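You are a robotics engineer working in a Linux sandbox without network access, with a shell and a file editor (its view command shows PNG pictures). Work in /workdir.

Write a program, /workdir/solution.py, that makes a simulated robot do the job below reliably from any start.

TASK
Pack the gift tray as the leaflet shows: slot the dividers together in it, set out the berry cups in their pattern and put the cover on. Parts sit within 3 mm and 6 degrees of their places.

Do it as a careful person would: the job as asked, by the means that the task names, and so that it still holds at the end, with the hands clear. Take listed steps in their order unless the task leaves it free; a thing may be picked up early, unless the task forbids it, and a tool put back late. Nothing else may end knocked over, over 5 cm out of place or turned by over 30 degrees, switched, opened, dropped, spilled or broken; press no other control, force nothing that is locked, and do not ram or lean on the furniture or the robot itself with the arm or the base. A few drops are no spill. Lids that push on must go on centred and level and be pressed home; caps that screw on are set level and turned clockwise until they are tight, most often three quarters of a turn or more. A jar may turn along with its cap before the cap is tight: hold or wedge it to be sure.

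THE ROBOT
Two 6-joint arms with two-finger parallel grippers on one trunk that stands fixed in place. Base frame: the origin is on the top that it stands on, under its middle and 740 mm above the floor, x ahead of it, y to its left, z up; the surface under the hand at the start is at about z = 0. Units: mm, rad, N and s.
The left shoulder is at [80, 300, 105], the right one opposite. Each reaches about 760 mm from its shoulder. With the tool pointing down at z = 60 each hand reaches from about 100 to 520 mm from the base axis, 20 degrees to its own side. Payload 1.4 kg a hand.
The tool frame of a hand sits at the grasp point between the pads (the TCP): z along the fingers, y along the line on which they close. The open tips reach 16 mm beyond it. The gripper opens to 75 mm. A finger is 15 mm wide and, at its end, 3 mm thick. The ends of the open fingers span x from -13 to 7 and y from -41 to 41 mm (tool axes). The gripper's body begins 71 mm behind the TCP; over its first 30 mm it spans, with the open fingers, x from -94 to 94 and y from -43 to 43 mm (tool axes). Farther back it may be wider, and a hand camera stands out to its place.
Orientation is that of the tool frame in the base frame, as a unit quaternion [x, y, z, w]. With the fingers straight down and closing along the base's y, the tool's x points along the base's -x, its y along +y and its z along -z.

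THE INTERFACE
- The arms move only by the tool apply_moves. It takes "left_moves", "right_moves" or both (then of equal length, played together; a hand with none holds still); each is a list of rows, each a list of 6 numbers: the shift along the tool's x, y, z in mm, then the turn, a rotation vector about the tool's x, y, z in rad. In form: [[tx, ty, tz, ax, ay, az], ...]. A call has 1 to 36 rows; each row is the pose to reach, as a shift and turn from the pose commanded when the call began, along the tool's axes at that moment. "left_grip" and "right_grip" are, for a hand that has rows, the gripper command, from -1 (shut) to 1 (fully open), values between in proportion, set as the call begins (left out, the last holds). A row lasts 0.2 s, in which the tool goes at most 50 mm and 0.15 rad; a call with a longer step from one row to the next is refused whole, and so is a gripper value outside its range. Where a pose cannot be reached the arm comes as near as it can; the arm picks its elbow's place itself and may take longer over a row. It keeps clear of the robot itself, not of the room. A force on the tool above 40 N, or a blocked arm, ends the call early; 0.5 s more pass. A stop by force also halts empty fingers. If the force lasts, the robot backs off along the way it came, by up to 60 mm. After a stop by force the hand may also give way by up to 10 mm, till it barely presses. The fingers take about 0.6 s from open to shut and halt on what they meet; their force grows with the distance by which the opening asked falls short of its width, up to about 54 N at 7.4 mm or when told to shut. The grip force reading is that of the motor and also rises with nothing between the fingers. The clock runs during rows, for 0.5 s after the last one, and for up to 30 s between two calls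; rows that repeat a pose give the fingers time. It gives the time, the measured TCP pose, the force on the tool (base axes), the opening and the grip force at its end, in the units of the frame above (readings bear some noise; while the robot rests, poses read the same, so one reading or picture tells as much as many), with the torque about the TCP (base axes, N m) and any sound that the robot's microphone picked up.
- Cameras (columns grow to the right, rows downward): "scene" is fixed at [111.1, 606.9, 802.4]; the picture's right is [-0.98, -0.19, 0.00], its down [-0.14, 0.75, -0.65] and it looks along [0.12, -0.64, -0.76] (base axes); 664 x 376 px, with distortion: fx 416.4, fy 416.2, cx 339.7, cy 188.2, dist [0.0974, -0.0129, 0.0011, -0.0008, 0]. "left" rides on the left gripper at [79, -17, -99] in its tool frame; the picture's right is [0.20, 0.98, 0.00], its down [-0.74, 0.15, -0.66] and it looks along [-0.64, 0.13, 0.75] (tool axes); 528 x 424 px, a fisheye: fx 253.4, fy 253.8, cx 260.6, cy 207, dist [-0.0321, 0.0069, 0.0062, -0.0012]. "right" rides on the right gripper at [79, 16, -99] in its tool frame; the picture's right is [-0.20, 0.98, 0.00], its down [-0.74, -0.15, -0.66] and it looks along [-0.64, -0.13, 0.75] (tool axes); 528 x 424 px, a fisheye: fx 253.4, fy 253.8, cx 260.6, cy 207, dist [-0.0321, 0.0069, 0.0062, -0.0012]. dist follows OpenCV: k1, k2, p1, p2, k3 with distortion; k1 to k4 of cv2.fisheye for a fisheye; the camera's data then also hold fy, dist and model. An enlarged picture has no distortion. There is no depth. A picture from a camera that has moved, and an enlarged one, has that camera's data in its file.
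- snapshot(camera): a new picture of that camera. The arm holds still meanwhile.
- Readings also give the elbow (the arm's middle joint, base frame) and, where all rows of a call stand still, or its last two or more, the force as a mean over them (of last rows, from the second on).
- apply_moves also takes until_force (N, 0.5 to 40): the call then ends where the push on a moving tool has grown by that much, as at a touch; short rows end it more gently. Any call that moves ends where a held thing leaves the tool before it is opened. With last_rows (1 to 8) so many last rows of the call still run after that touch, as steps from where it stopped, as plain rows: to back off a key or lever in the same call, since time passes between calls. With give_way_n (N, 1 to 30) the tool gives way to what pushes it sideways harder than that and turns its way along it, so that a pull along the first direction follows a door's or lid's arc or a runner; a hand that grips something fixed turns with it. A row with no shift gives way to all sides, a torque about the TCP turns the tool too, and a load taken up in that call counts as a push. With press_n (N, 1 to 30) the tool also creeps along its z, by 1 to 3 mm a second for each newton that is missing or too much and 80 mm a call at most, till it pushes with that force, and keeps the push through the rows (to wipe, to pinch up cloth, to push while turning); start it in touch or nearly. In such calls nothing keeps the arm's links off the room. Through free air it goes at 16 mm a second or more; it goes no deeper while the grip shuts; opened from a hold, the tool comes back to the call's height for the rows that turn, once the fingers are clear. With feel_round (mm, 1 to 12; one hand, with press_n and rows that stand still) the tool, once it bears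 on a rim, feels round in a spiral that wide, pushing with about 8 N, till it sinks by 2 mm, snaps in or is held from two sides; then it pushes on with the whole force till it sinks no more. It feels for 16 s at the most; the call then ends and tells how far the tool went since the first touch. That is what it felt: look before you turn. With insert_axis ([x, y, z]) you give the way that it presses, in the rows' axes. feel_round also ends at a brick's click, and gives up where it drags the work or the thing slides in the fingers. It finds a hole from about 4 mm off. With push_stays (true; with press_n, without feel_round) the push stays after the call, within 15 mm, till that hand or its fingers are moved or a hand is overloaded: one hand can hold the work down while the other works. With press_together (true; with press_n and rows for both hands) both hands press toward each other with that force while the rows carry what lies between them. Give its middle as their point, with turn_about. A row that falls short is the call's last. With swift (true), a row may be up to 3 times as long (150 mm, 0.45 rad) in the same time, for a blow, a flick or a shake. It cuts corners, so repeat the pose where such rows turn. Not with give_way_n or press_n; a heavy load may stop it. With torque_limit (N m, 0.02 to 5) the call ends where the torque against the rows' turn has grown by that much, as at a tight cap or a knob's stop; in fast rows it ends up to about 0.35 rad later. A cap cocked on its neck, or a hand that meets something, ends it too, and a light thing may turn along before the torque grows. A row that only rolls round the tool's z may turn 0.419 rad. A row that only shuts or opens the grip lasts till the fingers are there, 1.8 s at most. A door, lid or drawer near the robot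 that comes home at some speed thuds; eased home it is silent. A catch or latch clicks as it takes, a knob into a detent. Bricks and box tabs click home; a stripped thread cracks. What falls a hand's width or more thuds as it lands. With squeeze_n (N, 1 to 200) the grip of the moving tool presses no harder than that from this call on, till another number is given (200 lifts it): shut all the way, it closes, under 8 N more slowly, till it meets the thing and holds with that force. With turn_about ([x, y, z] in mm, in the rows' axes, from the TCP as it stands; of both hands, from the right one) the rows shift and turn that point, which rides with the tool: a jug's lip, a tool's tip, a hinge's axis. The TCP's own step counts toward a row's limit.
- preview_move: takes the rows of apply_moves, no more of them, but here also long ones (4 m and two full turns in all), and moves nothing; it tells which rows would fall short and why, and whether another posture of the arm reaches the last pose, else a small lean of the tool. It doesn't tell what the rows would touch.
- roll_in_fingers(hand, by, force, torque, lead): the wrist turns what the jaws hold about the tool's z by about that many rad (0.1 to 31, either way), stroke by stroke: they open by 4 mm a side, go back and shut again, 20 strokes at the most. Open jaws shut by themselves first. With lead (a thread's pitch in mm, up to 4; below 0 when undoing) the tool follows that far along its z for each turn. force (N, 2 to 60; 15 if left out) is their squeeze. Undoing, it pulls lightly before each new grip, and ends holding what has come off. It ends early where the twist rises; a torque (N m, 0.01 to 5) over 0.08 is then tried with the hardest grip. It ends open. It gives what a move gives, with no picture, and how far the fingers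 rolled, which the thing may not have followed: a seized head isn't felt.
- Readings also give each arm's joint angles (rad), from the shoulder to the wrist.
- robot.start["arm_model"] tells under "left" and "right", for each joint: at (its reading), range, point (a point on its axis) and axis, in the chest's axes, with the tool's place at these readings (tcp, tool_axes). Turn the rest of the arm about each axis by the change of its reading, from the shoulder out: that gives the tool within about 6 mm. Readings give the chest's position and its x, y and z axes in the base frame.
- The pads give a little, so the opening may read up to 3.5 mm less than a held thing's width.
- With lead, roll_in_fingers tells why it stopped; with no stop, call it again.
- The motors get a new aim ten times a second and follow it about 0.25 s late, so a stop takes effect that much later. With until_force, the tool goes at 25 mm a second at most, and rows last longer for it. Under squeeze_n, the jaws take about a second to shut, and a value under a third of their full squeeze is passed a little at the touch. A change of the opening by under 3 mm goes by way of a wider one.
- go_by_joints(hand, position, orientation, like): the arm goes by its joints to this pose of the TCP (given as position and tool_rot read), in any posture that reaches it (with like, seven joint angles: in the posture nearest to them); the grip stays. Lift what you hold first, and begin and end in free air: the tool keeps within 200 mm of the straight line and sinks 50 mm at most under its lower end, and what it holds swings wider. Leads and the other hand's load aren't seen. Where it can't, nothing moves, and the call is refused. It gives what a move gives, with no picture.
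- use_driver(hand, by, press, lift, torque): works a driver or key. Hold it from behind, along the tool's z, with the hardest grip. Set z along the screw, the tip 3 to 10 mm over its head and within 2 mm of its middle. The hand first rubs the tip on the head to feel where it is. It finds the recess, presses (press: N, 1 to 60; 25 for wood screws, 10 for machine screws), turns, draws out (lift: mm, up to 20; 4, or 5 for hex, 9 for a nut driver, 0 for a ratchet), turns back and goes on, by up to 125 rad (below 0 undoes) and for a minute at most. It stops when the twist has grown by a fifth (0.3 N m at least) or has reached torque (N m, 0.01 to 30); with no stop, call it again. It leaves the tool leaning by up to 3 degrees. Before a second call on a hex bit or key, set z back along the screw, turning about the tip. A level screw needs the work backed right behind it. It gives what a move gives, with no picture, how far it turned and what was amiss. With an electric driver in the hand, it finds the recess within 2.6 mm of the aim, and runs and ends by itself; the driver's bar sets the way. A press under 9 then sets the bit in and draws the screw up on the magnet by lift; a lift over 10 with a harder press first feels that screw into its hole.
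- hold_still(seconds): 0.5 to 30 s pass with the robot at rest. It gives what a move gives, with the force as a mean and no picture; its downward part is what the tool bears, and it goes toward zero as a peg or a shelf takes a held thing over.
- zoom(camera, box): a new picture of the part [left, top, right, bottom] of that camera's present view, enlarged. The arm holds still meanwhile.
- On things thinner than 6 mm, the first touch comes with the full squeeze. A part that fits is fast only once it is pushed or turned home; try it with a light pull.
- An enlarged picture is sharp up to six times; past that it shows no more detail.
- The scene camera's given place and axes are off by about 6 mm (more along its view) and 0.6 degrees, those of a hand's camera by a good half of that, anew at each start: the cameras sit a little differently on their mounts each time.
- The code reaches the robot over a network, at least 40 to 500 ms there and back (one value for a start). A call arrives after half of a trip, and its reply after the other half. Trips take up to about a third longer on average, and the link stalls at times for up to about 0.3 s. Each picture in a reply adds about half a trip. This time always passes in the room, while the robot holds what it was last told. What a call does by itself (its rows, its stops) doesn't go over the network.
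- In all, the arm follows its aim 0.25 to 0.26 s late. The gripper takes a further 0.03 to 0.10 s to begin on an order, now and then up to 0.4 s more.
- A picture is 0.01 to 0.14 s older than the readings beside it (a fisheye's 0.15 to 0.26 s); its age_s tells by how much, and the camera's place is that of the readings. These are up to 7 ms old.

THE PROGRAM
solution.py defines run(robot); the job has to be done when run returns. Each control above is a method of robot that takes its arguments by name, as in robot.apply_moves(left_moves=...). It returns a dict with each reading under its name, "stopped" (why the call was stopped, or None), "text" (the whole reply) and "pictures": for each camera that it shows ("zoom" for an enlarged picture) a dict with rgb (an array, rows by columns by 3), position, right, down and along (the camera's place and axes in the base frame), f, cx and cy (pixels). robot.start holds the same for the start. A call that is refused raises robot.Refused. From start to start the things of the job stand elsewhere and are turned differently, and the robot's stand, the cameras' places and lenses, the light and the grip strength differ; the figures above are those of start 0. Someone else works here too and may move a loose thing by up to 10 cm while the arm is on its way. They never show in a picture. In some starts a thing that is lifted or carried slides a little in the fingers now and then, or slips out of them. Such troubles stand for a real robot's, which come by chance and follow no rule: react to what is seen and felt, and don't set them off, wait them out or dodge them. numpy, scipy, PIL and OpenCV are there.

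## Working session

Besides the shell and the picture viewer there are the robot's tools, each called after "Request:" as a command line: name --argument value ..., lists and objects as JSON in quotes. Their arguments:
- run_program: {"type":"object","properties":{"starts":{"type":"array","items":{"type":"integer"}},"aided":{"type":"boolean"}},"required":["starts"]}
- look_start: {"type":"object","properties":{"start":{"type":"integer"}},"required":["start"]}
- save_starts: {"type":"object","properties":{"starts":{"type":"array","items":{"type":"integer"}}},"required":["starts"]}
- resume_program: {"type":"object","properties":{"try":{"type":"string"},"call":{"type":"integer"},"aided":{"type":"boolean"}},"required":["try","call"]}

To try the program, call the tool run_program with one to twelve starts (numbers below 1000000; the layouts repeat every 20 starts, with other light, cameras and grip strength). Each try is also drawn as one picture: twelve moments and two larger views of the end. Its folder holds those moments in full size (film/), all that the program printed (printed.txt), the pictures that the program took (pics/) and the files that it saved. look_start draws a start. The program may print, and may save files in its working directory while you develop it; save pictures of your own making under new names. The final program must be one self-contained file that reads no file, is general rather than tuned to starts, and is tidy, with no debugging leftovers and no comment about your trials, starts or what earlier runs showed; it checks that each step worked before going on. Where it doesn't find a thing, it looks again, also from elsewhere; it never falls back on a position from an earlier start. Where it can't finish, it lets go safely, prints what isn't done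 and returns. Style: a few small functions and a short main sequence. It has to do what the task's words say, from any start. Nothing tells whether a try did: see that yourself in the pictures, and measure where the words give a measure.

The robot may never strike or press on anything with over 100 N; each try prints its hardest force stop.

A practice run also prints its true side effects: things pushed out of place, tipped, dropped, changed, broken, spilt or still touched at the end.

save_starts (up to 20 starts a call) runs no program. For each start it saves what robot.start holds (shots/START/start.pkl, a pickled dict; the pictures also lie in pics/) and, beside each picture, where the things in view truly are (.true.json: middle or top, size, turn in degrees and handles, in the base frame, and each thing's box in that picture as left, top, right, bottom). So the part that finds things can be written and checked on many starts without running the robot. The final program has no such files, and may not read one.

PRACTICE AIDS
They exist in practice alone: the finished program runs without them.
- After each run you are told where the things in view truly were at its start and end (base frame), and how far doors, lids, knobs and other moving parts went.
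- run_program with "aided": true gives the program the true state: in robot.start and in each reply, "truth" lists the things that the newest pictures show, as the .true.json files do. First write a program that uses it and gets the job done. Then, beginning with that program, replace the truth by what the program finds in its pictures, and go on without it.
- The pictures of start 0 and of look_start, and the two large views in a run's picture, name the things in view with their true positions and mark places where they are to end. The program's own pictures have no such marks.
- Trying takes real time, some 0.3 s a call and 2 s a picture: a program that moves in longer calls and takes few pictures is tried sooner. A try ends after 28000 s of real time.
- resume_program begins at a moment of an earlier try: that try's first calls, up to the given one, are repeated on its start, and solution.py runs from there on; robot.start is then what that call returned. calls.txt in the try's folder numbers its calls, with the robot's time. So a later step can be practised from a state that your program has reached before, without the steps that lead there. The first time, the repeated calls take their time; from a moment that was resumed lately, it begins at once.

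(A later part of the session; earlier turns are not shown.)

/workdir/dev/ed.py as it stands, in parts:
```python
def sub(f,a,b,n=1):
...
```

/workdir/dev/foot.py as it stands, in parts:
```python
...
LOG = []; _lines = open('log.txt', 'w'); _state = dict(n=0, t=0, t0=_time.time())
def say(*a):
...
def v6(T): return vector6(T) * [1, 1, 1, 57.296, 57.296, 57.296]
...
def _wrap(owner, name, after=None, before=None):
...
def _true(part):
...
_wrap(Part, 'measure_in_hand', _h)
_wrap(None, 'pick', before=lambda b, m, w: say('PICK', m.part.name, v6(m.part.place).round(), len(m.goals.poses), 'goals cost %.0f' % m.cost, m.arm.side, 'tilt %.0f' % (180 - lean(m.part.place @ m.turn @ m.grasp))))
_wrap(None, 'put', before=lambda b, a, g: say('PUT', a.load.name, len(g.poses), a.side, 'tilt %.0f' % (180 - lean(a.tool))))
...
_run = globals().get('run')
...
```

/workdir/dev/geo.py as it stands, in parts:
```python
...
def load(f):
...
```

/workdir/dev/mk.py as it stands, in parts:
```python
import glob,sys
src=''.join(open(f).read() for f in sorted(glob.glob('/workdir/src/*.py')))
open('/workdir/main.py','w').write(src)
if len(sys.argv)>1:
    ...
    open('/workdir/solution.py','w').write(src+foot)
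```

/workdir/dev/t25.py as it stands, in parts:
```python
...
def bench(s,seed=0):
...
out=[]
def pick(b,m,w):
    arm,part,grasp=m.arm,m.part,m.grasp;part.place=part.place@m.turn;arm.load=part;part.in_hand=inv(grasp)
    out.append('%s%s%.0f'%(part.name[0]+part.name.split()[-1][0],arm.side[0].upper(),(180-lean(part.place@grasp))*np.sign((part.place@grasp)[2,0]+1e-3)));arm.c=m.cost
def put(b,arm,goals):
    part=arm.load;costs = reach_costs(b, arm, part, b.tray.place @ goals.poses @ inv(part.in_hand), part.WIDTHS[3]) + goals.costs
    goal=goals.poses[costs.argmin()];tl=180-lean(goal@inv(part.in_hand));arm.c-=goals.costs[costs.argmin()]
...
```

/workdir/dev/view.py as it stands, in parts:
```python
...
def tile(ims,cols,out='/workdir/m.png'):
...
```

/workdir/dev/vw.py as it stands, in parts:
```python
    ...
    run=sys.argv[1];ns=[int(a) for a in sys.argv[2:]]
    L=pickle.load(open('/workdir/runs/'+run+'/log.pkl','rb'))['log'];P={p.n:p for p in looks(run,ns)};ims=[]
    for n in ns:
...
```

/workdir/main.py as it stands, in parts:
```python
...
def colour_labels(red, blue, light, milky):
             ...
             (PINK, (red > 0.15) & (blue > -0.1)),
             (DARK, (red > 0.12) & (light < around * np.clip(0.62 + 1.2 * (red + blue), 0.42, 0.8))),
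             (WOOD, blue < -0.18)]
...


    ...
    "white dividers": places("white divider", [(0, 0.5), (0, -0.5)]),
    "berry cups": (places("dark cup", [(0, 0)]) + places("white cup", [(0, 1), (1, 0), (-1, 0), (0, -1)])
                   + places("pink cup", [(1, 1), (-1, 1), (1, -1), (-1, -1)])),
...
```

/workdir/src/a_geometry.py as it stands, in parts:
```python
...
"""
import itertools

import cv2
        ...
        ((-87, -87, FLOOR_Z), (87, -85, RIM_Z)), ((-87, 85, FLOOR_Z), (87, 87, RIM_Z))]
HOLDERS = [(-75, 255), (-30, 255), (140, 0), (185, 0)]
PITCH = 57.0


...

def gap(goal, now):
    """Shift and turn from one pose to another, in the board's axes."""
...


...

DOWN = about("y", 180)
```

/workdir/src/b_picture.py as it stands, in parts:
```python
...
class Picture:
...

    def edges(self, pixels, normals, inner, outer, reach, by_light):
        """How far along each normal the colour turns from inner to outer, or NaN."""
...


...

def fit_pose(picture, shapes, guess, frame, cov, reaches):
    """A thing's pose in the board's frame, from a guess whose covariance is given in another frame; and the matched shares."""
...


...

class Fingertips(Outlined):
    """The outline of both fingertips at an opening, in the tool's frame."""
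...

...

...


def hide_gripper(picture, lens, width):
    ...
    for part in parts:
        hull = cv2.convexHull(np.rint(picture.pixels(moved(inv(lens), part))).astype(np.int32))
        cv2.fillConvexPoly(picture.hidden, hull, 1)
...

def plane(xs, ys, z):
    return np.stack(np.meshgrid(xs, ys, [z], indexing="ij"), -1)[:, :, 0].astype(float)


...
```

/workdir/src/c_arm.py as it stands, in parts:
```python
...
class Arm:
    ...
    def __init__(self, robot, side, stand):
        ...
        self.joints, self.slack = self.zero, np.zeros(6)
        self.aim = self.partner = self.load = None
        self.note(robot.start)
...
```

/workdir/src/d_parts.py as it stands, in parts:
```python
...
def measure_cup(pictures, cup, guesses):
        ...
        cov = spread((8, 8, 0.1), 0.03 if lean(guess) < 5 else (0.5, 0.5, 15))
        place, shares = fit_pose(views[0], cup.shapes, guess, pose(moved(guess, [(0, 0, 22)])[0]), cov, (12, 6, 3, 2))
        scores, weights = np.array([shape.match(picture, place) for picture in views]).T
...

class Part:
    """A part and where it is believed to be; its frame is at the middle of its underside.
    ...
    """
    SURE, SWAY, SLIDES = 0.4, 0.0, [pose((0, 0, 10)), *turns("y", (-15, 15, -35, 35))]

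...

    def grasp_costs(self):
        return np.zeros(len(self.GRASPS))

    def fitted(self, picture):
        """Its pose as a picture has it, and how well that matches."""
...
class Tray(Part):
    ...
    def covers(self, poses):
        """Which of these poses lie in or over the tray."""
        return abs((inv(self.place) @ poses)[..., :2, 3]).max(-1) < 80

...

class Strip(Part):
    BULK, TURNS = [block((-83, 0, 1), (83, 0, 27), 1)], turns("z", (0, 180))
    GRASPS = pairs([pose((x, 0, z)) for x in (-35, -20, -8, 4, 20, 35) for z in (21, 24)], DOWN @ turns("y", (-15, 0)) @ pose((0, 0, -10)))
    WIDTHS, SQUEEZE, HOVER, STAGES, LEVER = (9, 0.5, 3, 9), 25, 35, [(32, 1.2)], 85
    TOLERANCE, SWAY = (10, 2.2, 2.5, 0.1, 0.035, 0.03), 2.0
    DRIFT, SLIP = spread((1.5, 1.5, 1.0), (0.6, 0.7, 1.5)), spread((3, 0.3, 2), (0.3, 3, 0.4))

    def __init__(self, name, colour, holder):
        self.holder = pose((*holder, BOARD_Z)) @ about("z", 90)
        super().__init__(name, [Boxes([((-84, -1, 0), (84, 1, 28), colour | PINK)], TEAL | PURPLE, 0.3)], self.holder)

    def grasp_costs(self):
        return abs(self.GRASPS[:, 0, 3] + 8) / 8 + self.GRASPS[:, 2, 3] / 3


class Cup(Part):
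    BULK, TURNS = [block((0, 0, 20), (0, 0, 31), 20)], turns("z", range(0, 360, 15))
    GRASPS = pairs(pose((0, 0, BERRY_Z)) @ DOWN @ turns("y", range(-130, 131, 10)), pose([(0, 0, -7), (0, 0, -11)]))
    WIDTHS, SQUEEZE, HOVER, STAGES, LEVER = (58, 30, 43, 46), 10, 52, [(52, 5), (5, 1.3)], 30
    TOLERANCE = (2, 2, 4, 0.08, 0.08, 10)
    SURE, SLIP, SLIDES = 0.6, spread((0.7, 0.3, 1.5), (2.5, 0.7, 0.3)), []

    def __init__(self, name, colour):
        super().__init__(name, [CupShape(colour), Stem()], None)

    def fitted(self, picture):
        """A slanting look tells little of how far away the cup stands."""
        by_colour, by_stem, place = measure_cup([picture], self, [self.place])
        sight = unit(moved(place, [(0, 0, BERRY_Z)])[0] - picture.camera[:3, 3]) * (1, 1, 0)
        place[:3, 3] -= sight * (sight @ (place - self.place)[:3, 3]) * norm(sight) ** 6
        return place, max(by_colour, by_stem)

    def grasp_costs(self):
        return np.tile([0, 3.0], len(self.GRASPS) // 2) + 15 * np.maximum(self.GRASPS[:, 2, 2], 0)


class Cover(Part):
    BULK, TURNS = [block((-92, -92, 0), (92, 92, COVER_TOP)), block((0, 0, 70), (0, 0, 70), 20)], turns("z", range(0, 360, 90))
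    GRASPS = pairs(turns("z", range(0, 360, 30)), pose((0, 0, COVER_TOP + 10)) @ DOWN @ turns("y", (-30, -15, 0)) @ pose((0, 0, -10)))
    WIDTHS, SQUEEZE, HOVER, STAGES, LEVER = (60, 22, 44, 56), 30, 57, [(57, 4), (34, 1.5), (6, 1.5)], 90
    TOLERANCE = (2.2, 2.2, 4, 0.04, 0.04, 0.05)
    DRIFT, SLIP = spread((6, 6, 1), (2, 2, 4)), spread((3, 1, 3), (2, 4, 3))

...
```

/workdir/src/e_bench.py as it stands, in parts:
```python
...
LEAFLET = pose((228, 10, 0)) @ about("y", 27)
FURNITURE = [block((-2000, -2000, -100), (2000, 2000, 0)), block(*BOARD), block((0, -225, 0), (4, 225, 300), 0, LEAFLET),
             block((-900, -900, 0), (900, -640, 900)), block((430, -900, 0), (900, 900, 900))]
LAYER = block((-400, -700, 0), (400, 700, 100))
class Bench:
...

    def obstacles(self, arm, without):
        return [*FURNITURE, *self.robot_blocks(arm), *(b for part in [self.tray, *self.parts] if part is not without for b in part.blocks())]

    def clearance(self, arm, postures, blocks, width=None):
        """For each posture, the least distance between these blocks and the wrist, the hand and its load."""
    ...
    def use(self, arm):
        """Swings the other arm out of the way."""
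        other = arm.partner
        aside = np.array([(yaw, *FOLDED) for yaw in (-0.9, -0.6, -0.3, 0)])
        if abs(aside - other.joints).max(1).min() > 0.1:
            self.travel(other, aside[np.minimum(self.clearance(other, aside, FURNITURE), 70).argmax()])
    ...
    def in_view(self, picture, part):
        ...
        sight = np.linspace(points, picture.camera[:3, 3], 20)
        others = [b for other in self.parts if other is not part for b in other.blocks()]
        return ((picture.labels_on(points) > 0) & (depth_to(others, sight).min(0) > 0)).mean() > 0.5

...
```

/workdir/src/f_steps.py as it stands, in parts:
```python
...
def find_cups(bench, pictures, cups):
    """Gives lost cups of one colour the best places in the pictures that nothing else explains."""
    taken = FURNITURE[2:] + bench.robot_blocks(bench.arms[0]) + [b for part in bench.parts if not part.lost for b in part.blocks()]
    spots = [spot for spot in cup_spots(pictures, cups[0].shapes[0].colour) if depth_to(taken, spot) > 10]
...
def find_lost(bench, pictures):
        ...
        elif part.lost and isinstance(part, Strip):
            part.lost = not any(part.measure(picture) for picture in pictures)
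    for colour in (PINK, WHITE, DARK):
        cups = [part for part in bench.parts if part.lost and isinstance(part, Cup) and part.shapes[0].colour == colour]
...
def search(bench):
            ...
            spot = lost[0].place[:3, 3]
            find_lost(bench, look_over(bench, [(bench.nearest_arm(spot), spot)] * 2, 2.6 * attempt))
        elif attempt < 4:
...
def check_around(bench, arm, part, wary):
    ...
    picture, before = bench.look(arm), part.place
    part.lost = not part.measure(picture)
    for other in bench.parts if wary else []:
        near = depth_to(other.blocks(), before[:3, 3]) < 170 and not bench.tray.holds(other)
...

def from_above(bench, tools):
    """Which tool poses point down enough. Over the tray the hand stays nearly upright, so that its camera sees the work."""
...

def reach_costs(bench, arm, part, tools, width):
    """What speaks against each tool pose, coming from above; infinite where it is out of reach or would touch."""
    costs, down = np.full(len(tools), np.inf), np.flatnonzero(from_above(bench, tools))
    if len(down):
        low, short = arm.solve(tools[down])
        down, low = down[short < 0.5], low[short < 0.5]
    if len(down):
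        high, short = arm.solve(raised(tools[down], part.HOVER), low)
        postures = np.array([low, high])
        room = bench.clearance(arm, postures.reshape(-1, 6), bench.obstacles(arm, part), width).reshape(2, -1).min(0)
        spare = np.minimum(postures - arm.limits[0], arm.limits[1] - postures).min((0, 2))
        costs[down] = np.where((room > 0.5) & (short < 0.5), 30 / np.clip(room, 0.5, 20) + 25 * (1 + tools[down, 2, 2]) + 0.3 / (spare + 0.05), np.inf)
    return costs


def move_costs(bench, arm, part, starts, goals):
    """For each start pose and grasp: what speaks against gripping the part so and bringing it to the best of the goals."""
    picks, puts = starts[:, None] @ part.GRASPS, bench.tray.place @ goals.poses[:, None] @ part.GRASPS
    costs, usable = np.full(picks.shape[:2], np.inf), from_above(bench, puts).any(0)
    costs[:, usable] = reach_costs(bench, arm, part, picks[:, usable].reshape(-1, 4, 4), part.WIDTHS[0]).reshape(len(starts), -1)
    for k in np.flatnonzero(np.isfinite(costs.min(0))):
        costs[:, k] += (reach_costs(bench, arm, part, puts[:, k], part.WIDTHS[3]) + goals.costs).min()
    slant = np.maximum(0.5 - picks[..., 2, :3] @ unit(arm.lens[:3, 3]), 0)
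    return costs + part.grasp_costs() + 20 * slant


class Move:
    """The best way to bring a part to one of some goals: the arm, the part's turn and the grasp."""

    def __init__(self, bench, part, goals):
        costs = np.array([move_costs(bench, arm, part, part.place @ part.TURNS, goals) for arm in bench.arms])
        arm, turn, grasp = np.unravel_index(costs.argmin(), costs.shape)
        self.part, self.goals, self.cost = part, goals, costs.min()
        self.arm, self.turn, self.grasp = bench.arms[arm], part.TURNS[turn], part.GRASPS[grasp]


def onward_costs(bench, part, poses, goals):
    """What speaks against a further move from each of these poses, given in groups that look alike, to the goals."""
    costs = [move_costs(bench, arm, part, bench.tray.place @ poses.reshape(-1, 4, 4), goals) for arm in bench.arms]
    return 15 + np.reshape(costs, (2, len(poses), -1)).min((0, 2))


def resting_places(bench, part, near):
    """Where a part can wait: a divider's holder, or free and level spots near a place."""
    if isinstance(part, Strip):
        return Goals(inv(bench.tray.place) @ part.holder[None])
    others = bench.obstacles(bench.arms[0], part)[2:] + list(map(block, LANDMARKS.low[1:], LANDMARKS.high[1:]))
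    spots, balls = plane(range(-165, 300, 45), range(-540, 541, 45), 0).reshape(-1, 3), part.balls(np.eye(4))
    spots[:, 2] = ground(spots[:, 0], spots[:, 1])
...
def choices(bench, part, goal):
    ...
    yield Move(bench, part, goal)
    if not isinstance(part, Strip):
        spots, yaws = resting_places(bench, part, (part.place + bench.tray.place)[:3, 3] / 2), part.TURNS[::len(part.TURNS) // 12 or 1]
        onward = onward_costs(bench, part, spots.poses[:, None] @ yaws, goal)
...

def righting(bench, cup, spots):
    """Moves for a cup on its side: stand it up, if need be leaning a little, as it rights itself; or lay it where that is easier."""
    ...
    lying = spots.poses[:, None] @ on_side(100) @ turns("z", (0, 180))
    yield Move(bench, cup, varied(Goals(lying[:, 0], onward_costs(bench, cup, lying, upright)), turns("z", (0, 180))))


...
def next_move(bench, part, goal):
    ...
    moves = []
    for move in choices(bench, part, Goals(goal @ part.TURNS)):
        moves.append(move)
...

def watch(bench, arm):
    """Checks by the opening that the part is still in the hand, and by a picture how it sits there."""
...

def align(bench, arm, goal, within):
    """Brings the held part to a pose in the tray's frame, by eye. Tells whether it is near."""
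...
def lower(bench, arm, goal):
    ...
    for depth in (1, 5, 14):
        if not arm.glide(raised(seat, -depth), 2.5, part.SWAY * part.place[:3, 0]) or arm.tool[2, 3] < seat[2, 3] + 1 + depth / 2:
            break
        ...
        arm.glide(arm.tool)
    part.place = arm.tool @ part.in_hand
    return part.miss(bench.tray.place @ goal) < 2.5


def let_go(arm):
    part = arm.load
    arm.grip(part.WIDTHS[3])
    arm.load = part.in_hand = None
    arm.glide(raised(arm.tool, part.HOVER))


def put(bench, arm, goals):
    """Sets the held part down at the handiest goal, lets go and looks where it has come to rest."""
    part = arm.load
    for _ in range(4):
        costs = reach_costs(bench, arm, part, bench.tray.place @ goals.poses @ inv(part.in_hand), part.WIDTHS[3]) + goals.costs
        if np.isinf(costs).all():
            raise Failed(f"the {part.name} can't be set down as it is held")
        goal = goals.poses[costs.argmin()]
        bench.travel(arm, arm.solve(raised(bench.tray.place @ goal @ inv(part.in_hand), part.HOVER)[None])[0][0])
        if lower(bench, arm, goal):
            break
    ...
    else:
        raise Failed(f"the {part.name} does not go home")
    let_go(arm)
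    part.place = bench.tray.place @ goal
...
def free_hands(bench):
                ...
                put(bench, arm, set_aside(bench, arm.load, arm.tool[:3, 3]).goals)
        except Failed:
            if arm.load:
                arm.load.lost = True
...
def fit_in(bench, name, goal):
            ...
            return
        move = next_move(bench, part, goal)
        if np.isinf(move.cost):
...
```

```bash
cd /workdir/dev; cat > t34.py <<'E'
from view import *
from vw import part_of
import main,inspect as I
src=I.getsource(main.colour_labels)
old='np.clip(0.62 + 1.2 * (red + blue), 0.42, 0.8)'
V=[old,'np.clip(0.58 + 2.5 * (red + blue), 0.25, 0.8)','np.clip(0.55 + 3 * (red + blue), 0.15, 0.8)','np.clip(0.6 + 2 * (red + blue), 0.3, 0.8)']
rows={};ims=[]
for k,v in enumerate(V):
    exec(src.replace(old,v),main.__dict__)
    for run in sys.argv[1:]:
        L=pickle.load(open('/workdir/runs/'+run+'/log.pkl','rb'))['log']
        E=[e for e in L if e['kind']=='measure' and e['name']=='dark cup' and e['n']>100][:3]
        P={p.n:p for p in looks(run,[e['n'] for e in E])}
        for e in E:
            c=part_of(e);p=P[e['n']];sc,st,pl=measure_cup([p],c,[c.place]);sh=fit_pose(p,c.shapes[:1],pl,pl,spread(.1,.01),(2,))[1][0]
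            rows.setdefault((run[4:],e['n']),[]).append('%.2f/%.2f/%.0f'%(sc,sh,st))
            if e['n'] in (121,138) and run[9:] in('2','12') and k: ims+=crop(p,moved(pl,[(0,0,25)])[0],50,200,[(c.shape,pl)],True)
for k,v in rows.items(): print(*k,*v)
tile(ims,4)
E
python t34.py 019_start{2,12,3,9,10,13,17} 018_start{5,16} 017_start1
```

```text
start2 121 0.40/0.16/0 0.67/0.49/0 0.74/0.48/0 0.57/0.45/0
start2 128 0.38/0.22/0 0.66/0.47/0 0.71/0.47/0 0.54/0.51/0
start2 135 0.39/0.20/0 0.67/0.47/0 0.76/0.47/0 0.55/0.43/0
start12 138 0.40/0.36/0 0.69/0.50/0 0.73/0.44/0 0.57/0.50/0
start12 147 0.41/0.28/0 0.63/0.50/0 0.70/0.48/0 0.54/0.40/0
start12 156 0.39/0.22/0 0.62/0.53/0 0.69/0.51/0 0.54/0.47/0
start3 120 0.79/0.68/1 0.79/0.62/1 0.75/0.60/1 0.81/0.66/1
start3 122 -0.12/0.00/0 -0.12/0.00/0 -0.12/0.00/0 -0.12/0.00/0
start3 129 0.86/0.46/1 0.87/0.52/1 0.81/0.50/1 0.88/0.56/1
start9 154 0.85/0.58/1 0.81/0.56/1 0.77/0.56/1 0.83/0.56/1
start9 156 0.84/0.27/1 0.82/0.29/1 0.78/0.25/1 0.84/0.29/1
start9 193 0.45/0.02/1 0.44/0.02/1 0.45/0.02/1 0.44/0.02/1
start10 149 -0.11/0.00/0 -0.12/0.00/0 -0.12/0.00/0 -0.12/0.00/0
start10 156 0.74/0.44/1 0.70/0.35/1 0.65/0.31/1 0.72/0.38/1
start10 158 0.70/0.14/1 0.63/0.10/1 0.60/0.08/1 0.66/0.12/1
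start13 126 0.57/0.13/1 0.80/0.56/1 0.72/0.40/1 0.75/0.50/1
start13 128 0.60/0.08/1 0.76/0.36/1 0.69/0.24/1 0.76/0.32/1
start13 142 0.58/0.00/1 0.58/0.00/1 0.58/0.00/1 0.59/0.00/1
start17 143 0.75/0.46/1 0.68/0.34/1 0.63/0.28/1 0.71/0.34/1
start17 145 0.75/0.24/1 0.71/0.22/1 0.67/0.16/1 0.73/0.22/1
start17 173 0.79/0.42/1 0.82/0.38/1 0.77/0.34/1 0.84/0.40/1
start5 136 0.53/0.19/1 0.84/0.37/1 0.82/0.37/1 0.75/0.35/1
start5 138 0.71/0.30/1 0.89/0.52/1 0.86/0.44/1 0.87/0.46/1
start5 157 0.61/0.06/1 0.60/0.06/1 0.60/0.06/1 0.60/0.06/1
start16 136 0.76/0.37/1 0.73/0.37/1 0.71/0.37/1 0.74/0.37/1
start16 138 -0.12/0.00/0 -0.12/0.00/0 -0.12/0.00/0 -0.12/0.00/0
start16 151 0.68/0.61/1 0.83/0.59/1 0.74/0.43/1 0.85/0.65/1
start1 147 0.73/0.56/1 0.86/0.78/1 0.83/0.76/1 0.86/0.84/1
start1 155 0.63/0.26/1 0.70/0.40/1 0.66/0.42/1 0.69/0.34/1
start1 157 0.60/0.08/1 0.65/0.10/1 0.61/0.12/1 0.66/0.10/1
```

View /workdir/m.png

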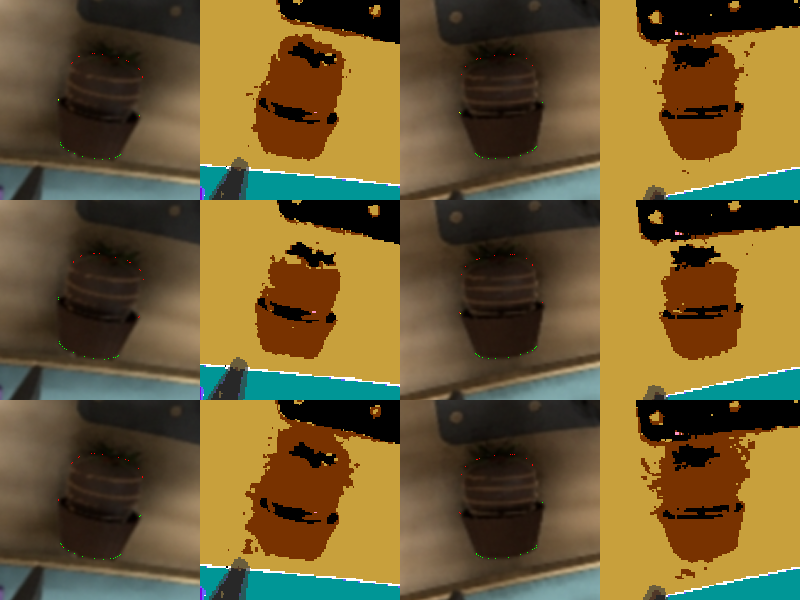

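```bash
cd /workdir/dev; cp -r ../src /tmp/src_019; cat > e1.py <<'E'
from ed import *
# geometry
sub('a_geometry.py','import itertools\n','import copy\nimport itertools\n')
sub('a_geometry.py','''HOLDERS = [(-75, 255), (-30, 255), (140, 0), (185, 0)]
''','''HOLDERS = [(-75, 255), (-30, 255), (140, 0), (185, 0)]
HOLDER_BLOCKS = [((x - 9.3, y + end - 8, BOARD_Z), (x + 9.3, y + end + 8, BOARD_Z + 12)) for x, y in HOLDERS for end in (-62, 62)]
''')
sub('a_geometry.py','''def gap(goal, now):''','''def backed(tool, distance):
    """A tool pose drawn back, as nearly upward as the plane of its pads allows."""
    across = tool[..., :3, 1]
    return pose(distance * unit((0, 0, 1) - across * across[..., 2:])) @ tool


def gap(goal, now):''')
sub('a_geometry.py','''DOWN = about("y", 180)''','''def corners(frame, half, rounding):
    return moved(frame, (half + rounding) * list(itertools.product((-1, 1), repeat=3)))


DOWN = about("y", 180)''')
# picture
sub('b_picture.py','np.clip(0.62 + 1.2 * (red + blue), 0.42, 0.8)','np.clip(0.58 + 2.5 * (red + blue), 0.25, 0.8)')
sub('b_picture.py','''    def edges(self, pixels''','''    def hide(self, points, margin):
        """Marks the pixels that a convex body with these corners, given in the camera's frame, covers."""
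        hull = cv2.convexHull(np.rint(self.pixels(points)).astype(np.int32))
        cv2.fillConvexPoly(self.hidden, hull, 1)
        cv2.polylines(self.hidden, [hull], True, 1, margin)

    def without(self, blocks):
        """The same picture with these blocks hidden."""
        picture = copy.copy(self)
        picture.hidden = self.hidden.copy()
        for known in blocks:
            picture.hide(moved(inv(self.camera), corners(*known)), 7)
        return picture

    def edges(self, pixels''')
between('b_picture.py','''        hull = cv2.convexHull(np.rint(picture.pixels(moved(inv(lens)''','''

def plane''','''        picture.hide(moved(inv(lens), part), 3)
''')
between('b_picture.py','def fit_pose(','class Fingertips','''def fit_pose(pictures, shapes, guess, frame, cov, reaches):
    """A thing's pose in the board's frame, from a guess whose covariance is given in another frame; and the matched shares."""
    def seen_in(picture):
        before, after = inv(picture.camera) @ frame, inv(frame) @ guess
        return lambda x: before @ pose6(x) @ after
    x, _, shares = fit([(picture, shape, seen_in(picture)) for picture in pictures for shape in shapes], np.zeros(6), cov, reaches)
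    return frame @ pose6(x) @ inv(frame) @ guess, shares


LANDMARKS = Boxes([(*MAT, TEAL)] + [(*box, GOLD) for box in HOLDER_BLOCKS], WOOD)


''')
# parts
sub('d_parts.py','fit_pose(views[0],','fit_pose(views[:1],')
sub('d_parts.py','fit_pose(picture,','fit_pose([picture],',0)
between('d_parts.py','class Part:','    SURE, SWAY','''def strip_line(pictures, colour, near):
    """The pose of a divider's middle line, roughly: along the points over the mat that show its colour from several sides."""
    grid, votes = np.array([plane(*(np.arange(-180, 181, 3) + near[:2, None]), z) for z in range(13, 80, 3)]), 0
    for picture in pictures:
        eye, pixels = picture.camera[:3, 3], picture.pixels(moved(inv(picture.camera), grid))
        behind = eye + (grid - eye) * (eye[2] - BOARD_Z) / (eye[2] - grid[..., 2:])
        labels = np.bitwise_or.reduce([picture.labels_at(pixels + step) for step in 2 * COMPASS[::12]])
        labels *= ((behind > np.add(MAT[0], 6)) & (behind < np.subtract(MAT[1], 6)))[..., :2].all(-1)
        votes = votes + np.where(labels & colour, 1, -1.0 * (labels > 0))
    filled = (votes >= 2) & (grid[..., 2] > ground(grid[..., 0], grid[..., 1]))
    score, place = best_match(grid[0], [(votes * filled).max(0)], lambda x, y: [1.0 * (abs(x) < 84) * (abs(y) < 5)], 30, range(0, 180, 3))
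    if score > 60:
        points = moved(inv(place), grid[filled])
        points = points[(abs(points[:, :2]) < (84, 20)).all(1)]
        (yaw, rise), middle = np.polyfit(points[:, 0], points[:, 1:], 1)
        return place @ pose((0, *middle), (0, -np.arctan(rise), yaw))


def slot_contrast(pictures, place, heights):
    """How clearly slots show between these heights of a divider."""
    points = np.array([plane(np.arange(-7, 7.1, 0.5) + x, [0], z)[:, 0] for x in (-PITCH / 2, PITCH / 2) for z in np.linspace(*heights, 5)])
    total = 0
    for picture in pictures:
        pixels = picture.pixels(moved(inv(picture.camera) @ place, points)).astype(np.float32)
        across = cv2.remap(picture.rgb, pixels, None, cv2.INTER_LINEAR).reshape(2, 5, -1, 3).mean(1)
        dips = norm(across[:, 7:-7] - (across[:, :-14] + across[:, 14:]) / 2, axis=-1)
        total += dips.max(1) @ (picture.labels_at(pixels) > 0).reshape(2, -1).all(1)
    return total


class Grip:
    """A way to hold a part: tool poses in its frame and what speaks against each. The openings are those to approach with,
    the least and the most when held, and to let go with. The tips may go deeper, till they touch the ground, and the part
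    may be rocked lengthwise as it goes in or out."""

    def __init__(self, poses, costs, openings, squeeze, deeper=0, sway=0):
        self.poses, self.costs, self.squeeze, self.deeper, self.sway = poses, costs(poses), squeeze, deeper, sway
        self.wide, self.least, self.most, self.loose = openings


class Part:
    """A part and where it is believed to be; its frame is at the middle of its underside.

    BULK: blocks that fill it. TURNS: the turns that leave it the same. GRIP: how it is usually held.
    STAGES: heights above its place where it is lined up, and how closely. TOLERANCE: how far off it may end.
    DRIFT, SLIP, SLIDES: how it may lie differently, sit differently in the fingers, and slide far in them.
    SURE: a match that leaves no doubt.
    """
''')
sub('d_parts.py','SURE, SWAY, SLIDES = 0.4, 0.0, [','SURE, SLIDES = 0.4, [')
sub('d_parts.py','''    def grasp_costs(self):
        return np.zeros(len(self.GRASPS))

''','')
sub('d_parts.py','''        return abs((inv(self.place) @ poses)[..., :2, 3]).max(-1) < 80''','''        return (abs((inv(self.place) @ poses)[..., :3, 3]) < (80, 80, 200)).all(-1)''') if 0 else None
between('d_parts.py','class Strip(Part)','    def __init__(self, name, colour):','''class Strip(Part):
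    BULK, TURNS = [block((-83, 0, 1), (83, 0, 27), 1)], turns("z", (0, 180))
    GRIP = Grip(pairs([pose((x, 0, z)) for x in (-50, -35, -20, -8, 4, 20, 35, 50) for z in (21, 24)], DOWN @ turns("y", (-22, -11, 0, 15)) @ pose((0, 0, -10))),
                lambda poses: abs(poses[:, 0, 3] + 8) / 8 + poses[:, 2, 3] / 3, (14, 0.3, 3, 9), 25, sway=2)
    BY_EDGES = Grip(pairs(pose([(x, 1.5, 14) for x in (-42, -12, 12, 42)]) @ about("x", 90), pairs(turns("z", (0, 180)), turns("y", (-15, 0, 15))) @ pose((0, 0, -16))),
                    lambda poses: 30 * abs(poses[:, 0, 2]), (42, 23, 31, 40), 10, deeper=7)
    HOVER, STAGES, LEVER, TOLERANCE = 35, [(32, 1.2)], 85, (10, 2.2, 2.5, 0.1, 0.035, 0.03)
    DRIFT, SLIP = spread((1.5, 1.5, 1.0), (0.6, 0.7, 1.5)), spread((3, 0.3, 2), (0.3, 3, 0.4))

    def __init__(self, name, colour, holder):
        self.holder, self.colour = pose((*holder, BOARD_Z)) @ about("z", 90), colour
        super().__init__(name, [Boxes([((-84, -1, 0), (84, 1, 28), colour | PINK)], TEAL | PURPLE, 0.3)], self.holder)

    def find(self, pictures):
        """Finds it near where it was, however it stands or lies. If it lies, its slots tell which edge is its top."""
        line, middle = strip_line(pictures, self.colour, self.place[:3, 3]), pose((0, 0, 14))
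        guesses = [self.place @ middle, *([] if line is None else line @ turns("x", range(-60, 91, 30)))]
        self.place, shares = max((fit_pose(pictures, self.shapes, guess @ inv(middle), guess, spread((12, 6, 6), (15, 4, 3)), (20, 12, 6, 3, 2))
                                  for guess in guesses), key=lambda result: sum(result[1]))
        self.lost = sorted(shares)[-2] < self.SURE
        slots_up = slot_contrast(pictures, self.place, (17, 25)) > slot_contrast(pictures, self.place, (3, 11))
        if lean(self.place) > 135 or lean(self.place) > 45 and slots_up != (self.colour == GOLD):
            self.place = self.place @ middle @ about("x", 180) @ inv(middle)


class Cup(Part):
    BULK, TURNS = [block((0, 0, 20), (0, 0, 31), 20)], turns("z", range(0, 360, 15))
    GRIP = Grip(pairs(pose((0, 0, BERRY_Z)) @ DOWN @ turns("y", range(-130, 131, 10)), pose([(0, 0, -7), (0, 0, -11)])),
                lambda poses: np.tile([0, 3.0], len(poses) // 2) + 15 * np.maximum(poses[:, 2, 2], 0), (58, 30, 43, 46), 10)
    BY_ENDS = Grip(pose((0, 0, 23.5)) @ about("x", 90) @ turns("z", (0, 180)) @ pose((0, 0, -9)), lambda poses: 10, (68, 40, 54, 62), 10)
    HOVER, STAGES, LEVER, TOLERANCE = 52, [(52, 5), (5, 1.3)], 30, (2, 2, 4, 0.08, 0.08, 10)
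    SURE, SLIP, SLIDES = 0.6, spread((0.7, 0.3, 1.5), (2.5, 0.7, 0.3)), []

''')
sub('d_parts.py','''        return place, max(by_colour, by_stem)

    def grasp_costs(self):
        return np.tile([0, 3.0], len(self.GRASPS) // 2) + 15 * np.maximum(self.GRASPS[:, 2, 2], 0)
''','''        return place, max(by_colour + 0.15 * (norm((place - self.place)[:3, 3]) < 5), by_stem)
''')
between('d_parts.py','    GRASPS = pairs(turns("z", range(0, 360, 30))','    DRIFT, SLIP = spread((6','''    GRIP = Grip(pairs(turns("z", range(0, 360, 30)), pose((0, 0, COVER_TOP + 10)) @ DOWN @ turns("y", (-30, -15, 0)) @ pose((0, 0, -10))),
                lambda poses: 0, (60, 22, 44, 56), 30)
    HOVER, STAGES, LEVER, TOLERANCE = 57, [(57, 4), (34, 1.5), (6, 1.5)], 90, (2.2, 2.2, 4, 0.04, 0.04, 0.05)
''')
# arm + bench
sub('c_arm.py','self.aim = self.partner = self.load = None','self.aim = self.partner = self.load = self.hold = None')
sub('e_bench.py','''FURNITURE = [block((-2000, -2000, -100), (2000, 2000, 0)), block(*BOARD), block((0, -225, 0), (4, 225, 300), 0, LEAFLET),
''','''FURNITURE = [block((-2000, -2000, -100), (2000, 2000, 0)), block(*BOARD), *(block(*box) for box in HOLDER_BLOCKS), block((0, -225, 0), (4, 225, 300), 0, LEAFLET),
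''')
between('e_bench.py','    def obstacles(','    def clearance','''    def others(self, without):
        return [b for part in self.parts if part is not without and not part.lost for b in part.blocks()]

    def obstacles(self, arm, without):
        """What an arm has to keep clear of. The other hand counts if it holds something, as it then stays where it is."""
        other = arm.partner
        hand = [block(ball[:3], ball[:3], ball[3] + 12, other.tool) for ball in hand_balls(other.width, other.lens[:3, 3])] if other.load else []
        return [*FURNITURE, *self.robot_blocks(arm), *self.tray.blocks(), *self.others(without), *hand]

''')
sub('e_bench.py','''        """Swings the other arm out of the way."""''','''        """Swings the other arm out of the way, if it is empty."""''')
sub('e_bench.py','if abs(aside - other.joints).max(1).min() > 0.1:','if abs(aside - other.joints).max(1).min() > 0.1 and not other.load:')
sub('e_bench.py','''        others = [b for other in self.parts if other is not part for b in other.blocks()]
''','')
sub('e_bench.py','depth_to(others, sight)','depth_to(self.others(part), sight)')
# steps
sub('f_steps.py','''    taken = FURNITURE[2:] + bench.robot_blocks(bench.arms[0]) + [b for part in bench.parts if not part.lost for b in part.blocks()]''',
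'''    taken = FURNITURE[2:] + bench.robot_blocks(bench.arms[0]) + bench.others(None)''')
sub('f_steps.py','''            part.lost = not any(part.measure(picture) for picture in pictures)
''','''            nearest = sorted(pictures, key=lambda picture: norm((picture.camera - part.place)[:3, 3]))
            part.find([picture.without(FURNITURE[2:-3] + bench.others(part)) for picture in nearest[:4]])
''')
sub('f_steps.py','spot)] * 2, 2.6 * attempt))','spot)] * 3, 3.9 * attempt))')
sub('f_steps.py','''    part.lost = not part.measure(picture)
    for other''','''    part.lost = not part.measure(picture) and not arm.partner.load
    for other''')
between('f_steps.py','def from_above','def resting_places','''def reach_costs(bench, arm, part, tools, width):
    """What speaks against each tool pose, coming from above; infinite where it is out of reach or would touch."""
    costs, down = np.full(len(tools), np.inf), np.flatnonzero(tools[:, 2, 2] < -0.55)
    if len(down):
        low, short = arm.solve(tools[down])
        down, low = down[short < 0.5], low[short < 0.5]
    if len(down):
        high, short = arm.solve(backed(tools[down], part.HOVER), low)
        postures = np.array([low, high])
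        room = bench.clearance(arm, postures.reshape(-1, 6), bench.obstacles(arm, part), width).reshape(2, -1).min(0)
        spare = np.minimum(postures - arm.limits[0], arm.limits[1] - postures).min((0, 2))
        costs[down] = np.where((room > 0.5) & (short < 0.5), 30 / np.clip(room, 0.5, 20) + 25 * (1 + tools[down, 2, 2]) + 0.3 / (spare + 0.05), np.inf)
    return costs


def from_above(bench, tools):
    """Which tool poses point down enough to set a part down. In the tray the hand stays nearly upright, so that its camera sees the work."""
    return tools[..., 2, 2] < np.where(bench.tray.covers(tools) & (tools[..., 2, 3] < 110), -0.92, -0.55)


def goal_costs(bench, arm, part, goals, grip, grasp):
    """What speaks against each goal, for a part that is held so."""
    tools = bench.tray.place @ goals.poses @ grasp
    return np.where(from_above(bench, tools), reach_costs(bench, arm, part, tools, grip.loose) + goals.costs, np.inf)


def move_costs(bench, arm, part, starts, goals, grip):
    """For each start pose and grasp: what speaks against gripping the part so and bringing it to the best of the goals."""
    picks, puts = starts[:, None] @ grip.poses, bench.tray.place @ goals.poses[:, None] @ grip.poses
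    costs, usable = np.full(picks.shape[:2], np.inf), from_above(bench, puts).any(0)
    costs[:, usable] = reach_costs(bench, arm, part, picks[:, usable].reshape(-1, 4, 4), grip.wide).reshape(len(starts), -1)
    for k in np.flatnonzero(np.isfinite(costs.min(0))):
        costs[:, k] += goal_costs(bench, arm, part, goals, grip, grip.poses[k]).min()
    slant = np.maximum(0.5 - picks[..., 2, :3] @ unit(arm.lens[:3, 3]), 0)
    return costs + grip.costs + 20 * slant


class Move:
    """The best way to bring a part to one of some goals: the arm, the part's turn and the grasp."""

    def __init__(self, bench, part, goals, grip=None, arms=None):
        self.part, self.goals, self.grip, arms = part, goals, grip or part.GRIP, arms or bench.arms
        costs = np.array([move_costs(bench, arm, part, part.place @ part.TURNS, goals, self.grip) for arm in arms])
        arm, turn, grasp = np.unravel_index(costs.argmin(), costs.shape)
        self.cost, self.arm, self.turn, self.grasp = costs.min(), arms[arm], part.TURNS[turn], self.grip.poses[grasp]


def onward_costs(bench, part, poses, goals, arms=None):
    """What speaks against a further move from each of these poses, given in groups that look alike, to the goals."""
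    costs = [move_costs(bench, arm, part, bench.tray.place @ poses.reshape(-1, 4, 4), goals, part.GRIP) for arm in arms or bench.arms]
    return 15 + np.reshape(costs, (len(costs), len(poses), -1)).min((0, 2))


''')
sub('f_steps.py','''[2:] + list(map(block, LANDMARKS.low[1:], LANDMARKS.high[1:]))''','[2:]')
sub('f_steps.py','''    if not isinstance(part, Strip):
        spots, yaws''','''    if isinstance(part, Strip):
        yield from passing(bench, part, goal)
    else:
        spots, yaws''')
sub('f_steps.py','''def righting(''','''def passing(bench, strip, goal):
    """Moves for a divider that lies flat: one hand lifts it by its edges and holds it out aslant to the other."""
    between = inv(bench.tray.place) @ pose(np.mean([arm.shoulder() for arm in bench.arms], 0) + (200, 0, 25))
    for arm, yaw in zip(bench.arms, (0, 180)):
        poses = between @ turns("z", range(yaw - 60, yaw + 61, 15)) @ about("x", 45)
        yield Move(bench, strip, Goals(poses, onward_costs(bench, strip, poses[:, None] @ strip.TURNS, goal, [arm.partner])), strip.BY_EDGES, [arm])


def righting(''')
sub('f_steps.py','''    yield Move(bench, cup, varied(Goals(lying[:, 0], onward_costs(bench, cup, lying, upright)), turns("z", (0, 180))))
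''','''    lying = varied(Goals(lying[:, 0], onward_costs(bench, cup, lying, upright)), turns("z", (0, 180)))
    yield Move(bench, cup, lying)
    yield Move(bench, cup, varied(lying, turns("z", (90,))), cup.BY_ENDS)
''')
between('f_steps.py','def watch(','def align(','''def check_grip(arm):
    """Fails if the opening shows that the part is not in the hand."""
    part = arm.load
    part.place = arm.tool @ part.in_hand
    if not arm.hold.least < arm.width < arm.hold.most:
        part.lost, part.in_hand, arm.load = True, None, None
        arm.grip(arm.hold.loose)
        raise Failed(f"the {part.name} is not in the hand")


def watch(bench, arm):
    """Checks that the part is still in the hand, and by a picture how it sits there."""
    check_grip(arm)
    arm.load.measure_in_hand(bench.look(arm), arm.tool)


def lift(bench, arm, height):
    rocking = arm.hold.sway * arm.load.place[:3, 0] * bench.tray.covers(arm.load.place)
    arm.glide(raised(arm.tool, height), 4 if rocking.any() else 10, rocking)
    watch(bench, arm)


def pick(bench, move, wary):
    """Comes down on a part while looking at it, grips it and lifts it. If the other hand holds it, that one lets go."""
    arm, part, grasp = move.arm, move.part, move.grasp
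    if np.isinf(move.cost):
        raise Failed(f"no hand can reach the {part.name}")
    part.place = part.place @ move.turn
    bench.use(arm)
    arm.grip(move.grip.wide)
    above = backed(part.place @ grasp, max(125 - (part.place @ grasp)[2, 3], 45))
    bench.travel(arm, arm.solve(above[None])[0][0])
    for height, within in ((32, 4), (17, 1.5)):
        check_around(bench, arm, part, wary)
        if bench.clearance(arm, arm.solve((part.place @ grasp)[None])[0], bench.obstacles(arm, part)) < -1.5:
            raise Failed(f"something is in the way of the {part.name}")
        arm.settle(backed(part.place @ grasp, height), within)
    if not arm.settle(part.place @ grasp, 1.2, part.LEVER):
        arm.glide(backed(arm.tool, 50))
        raise Failed(f"the hand does not get to the {part.name}")
    if move.grip.deeper:
        arm.glide(backed(arm.tool, -move.grip.deeper))
    arm.grip(0, move.grip.squeeze)
    if arm.partner.load:
        let_go(arm.partner)
    arm.load, arm.hold, part.in_hand = part, move.grip, inv(grasp)
    part.in_hand[[0, 2], 3] = (inv(arm.tool) @ part.place)[[0, 2], 3]
    bench.use(arm)
    lift(bench, arm, part.HOVER)


def carry(bench, arm, goals):
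    """Carries the held part to above the handiest goal, and returns that."""
    part = arm.load
    costs = goal_costs(bench, arm, part, goals, arm.hold, inv(part.in_hand))
    if np.isinf(costs).all():
        raise Failed(f"the {part.name} can't be set down as it is held")
    goal = goals.poses[costs.argmin()]
    bench.travel(arm, arm.solve(raised(bench.tray.place @ goal @ inv(part.in_hand), part.HOVER)[None])[0][0])
    check_grip(arm)
    return goal


def hand_over(bench, move, goal):
    """Has the other hand take a divider that is held by its edges. Returns the move that this hand has to finish."""
    move.arm.settle(bench.tray.place @ carry(bench, move.arm, move.goals) @ inv(move.part.in_hand), 3)
    watch(bench, move.arm)
    onward = Move(bench, move.part, goal, arms=[move.arm.partner])
    pick(bench, onward, False)
    return onward


''')
sub('f_steps.py','part.SWAY * part.place[:3, 0]) or','arm.hold.sway * part.place[:3, 0]) or')
sub('f_steps.py','''    part.place = arm.tool @ part.in_hand
    return part.miss(bench.tray.place @ goal) < 2.5''','''    check_grip(arm)
    return part.miss(bench.tray.place @ goal) < 2.5''')
between('f_steps.py','def let_go(','    else:\n        raise Failed(f"the {part.name} does not go home")','''def let_go(arm):
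    part = arm.load
    arm.grip(arm.hold.loose)
    arm.load = part.in_hand = None
    arm.glide(backed(arm.tool, part.HOVER))


def put(bench, arm, goals):
    """Sets the held part down at the handiest goal, lets go and looks where it has come to rest."""
    part = arm.load
    for _ in range(4):
        goal = carry(bench, arm, goals)
        if lower(bench, arm, goal):
            break
        lift(bench, arm, max(goal[2, 3] + part.HOVER - part.place[2, 3], 5))
        search(bench)
''')
sub('f_steps.py','for move in choices(bench, part, Goals(goal @ part.TURNS)):','for move in choices(bench, part, goal):')
between('f_steps.py','        move = next_move(bench, part, goal)','        except Failed:\n            wary','''        goals = Goals(goal @ part.TURNS)
        move = next_move(bench, part, goals)
        try:
            pick(bench, move, wary)
            if move.grip is Strip.BY_EDGES:
                move = hand_over(bench, move, goals)
            put(bench, move.arm, move.goals)
''')
sub('dev/t25.py','''arm.load=part;part.in_hand=inv(grasp)''','''arm.hold=m.grip
    if np.isinf(m.cost): out.append('NOREACH');raise Failed('x')
    arm.load=part;part.in_hand=inv(grasp)''')
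sub('dev/t25.py',"costs = reach_costs(b, arm, part, b.tray.place @ goals.poses @ inv(part.in_hand), part.WIDTHS[3]) + goals.costs","costs = goal_costs(b, arm, part, goals, arm.hold, inv(part.in_hand))")
sub('dev/t25.py',"out.append('%s%s%.0f'%(","out.append(('' if m.grip is part.GRIP else '*')+'%s%s%.0f'%(")
E
python e1.py && python mk.py dev && OMP_NUM_THREADS=1 python t25.py 0 8 12
```

```text
 0 14 gdL0 gdL0 wdR-11 wdR-22 dcR0 wcR-10 wcR-10 wcR0 wcR-10 pcL0 pcR0 pcR0 pcR0 ccL-15 12s
 8 19 gdL0 gdL0 wdL0 wdL0 dcL-10 wcL0 wcR-20 wcR-18>10(-93,-235,lean 100) wcL40>50(-30,-180,lean 10) wcL0 wcR-30>50(15,-225,lean 20) wcR-10 pcL-10 pcR-20 pcR-10 *pcR31>10(-40,-161,lean 100)!32 pcR40>50(-30,-180,lean 10) pcL0 ccL-15 25s
12 16 gdL0 gdL0 wdL0 wdL-11 dcL0 wcR-20 wcR-20 wcR0 wcR18>10(-40,-161,lean 100) wcR40>50(-30,-180,lean 10) wcR-10 pcL0 pcL0 pcR-10 pcR0 ccL-15 18s
```

```bash
cd /workdir/dev; cat >> foot.py <<'E'
def _sf(r, s, pictures):
    LOG.append(dict(kind='find', ns=[p.n for p in pictures], n=_state['n'], name=s.name, place=s.place, lost=s.lost, before=_state['before'], others=_state['others']))
    say('FIND', s.name, 'lost' if s.lost else 'ok', 'lean %.0f' % lean(s.place), v6(s.place).round(1), _true(s))
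_wrap(Strip, 'find', _sf, lambda s, p: _state.update(before=s.place, others=FURNITURE[2:-3] + _state['bench'].others(s)))
_wrap(None, 'find_lost', before=lambda b, p: _state.update(bench=b))
_wrap(None, 'hand_over', before=lambda *a: say('HANDOVER'))
E
sed -i "s/'goals cost %.0f' % m.cost, m.arm.side,/'goals cost %.0f' % m.cost, m.arm.side, '' if m.grip is m.part.GRIP else 'OTHERGRIP',/" foot.py
cat > x2.py <<'E'
# experiment: let go of each divider in mid-air once
_put0 = put
def trial(robot):
    rng = np.random.RandomState(int(abs(robot.start['left_position'][0] * 100 + robot.start['right_position'][2] * 1e4)) % 99991)
    def put1(bench, arm, goals):
        part = arm.load
        if hasattr(part, 'dropped'): return _put0(bench, arm, goals)
        part.dropped = True
        goal = bench.tray.place @ goals.poses[goal_costs(bench, arm, part, goals, arm.hold, inv(part.in_hand)).argmin()]
        u, roll = rng.choice([0.1, 0.3, 0.5, 0.7, 0.9, 1.0]), rng.choice([0, -6, 6, -12, 12])
        d = gap(goal, part.place); at = pose(part.place[:3, 3] * (1, 1, 0) + u * d[:3] * (1, 1, 0) + (0, 0, rng.uniform(55, 85)), (0, 0, u * d[5])) @ pose(turn=vector6(part.place)[3:]) @ about('x', roll)
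        say('DROP', part.name, u, roll, v6(at).round())
        bench.travel(arm, arm.solve((at @ inv(part.in_hand))[None], arm.joints)[0][0])
        arm.grip(12)
        arm.hold = Strip.GRIP
        check_grip(arm)
    globals()['put'] = put1
    del LEAFLET_STEPS['berry cups'], LEAFLET_STEPS['cover']
    _run(robot)
E
python mk.py dev x2.py; python -c "import ast;ast.parse(open('../solution.py').read())"
```

```text
(no output)
```

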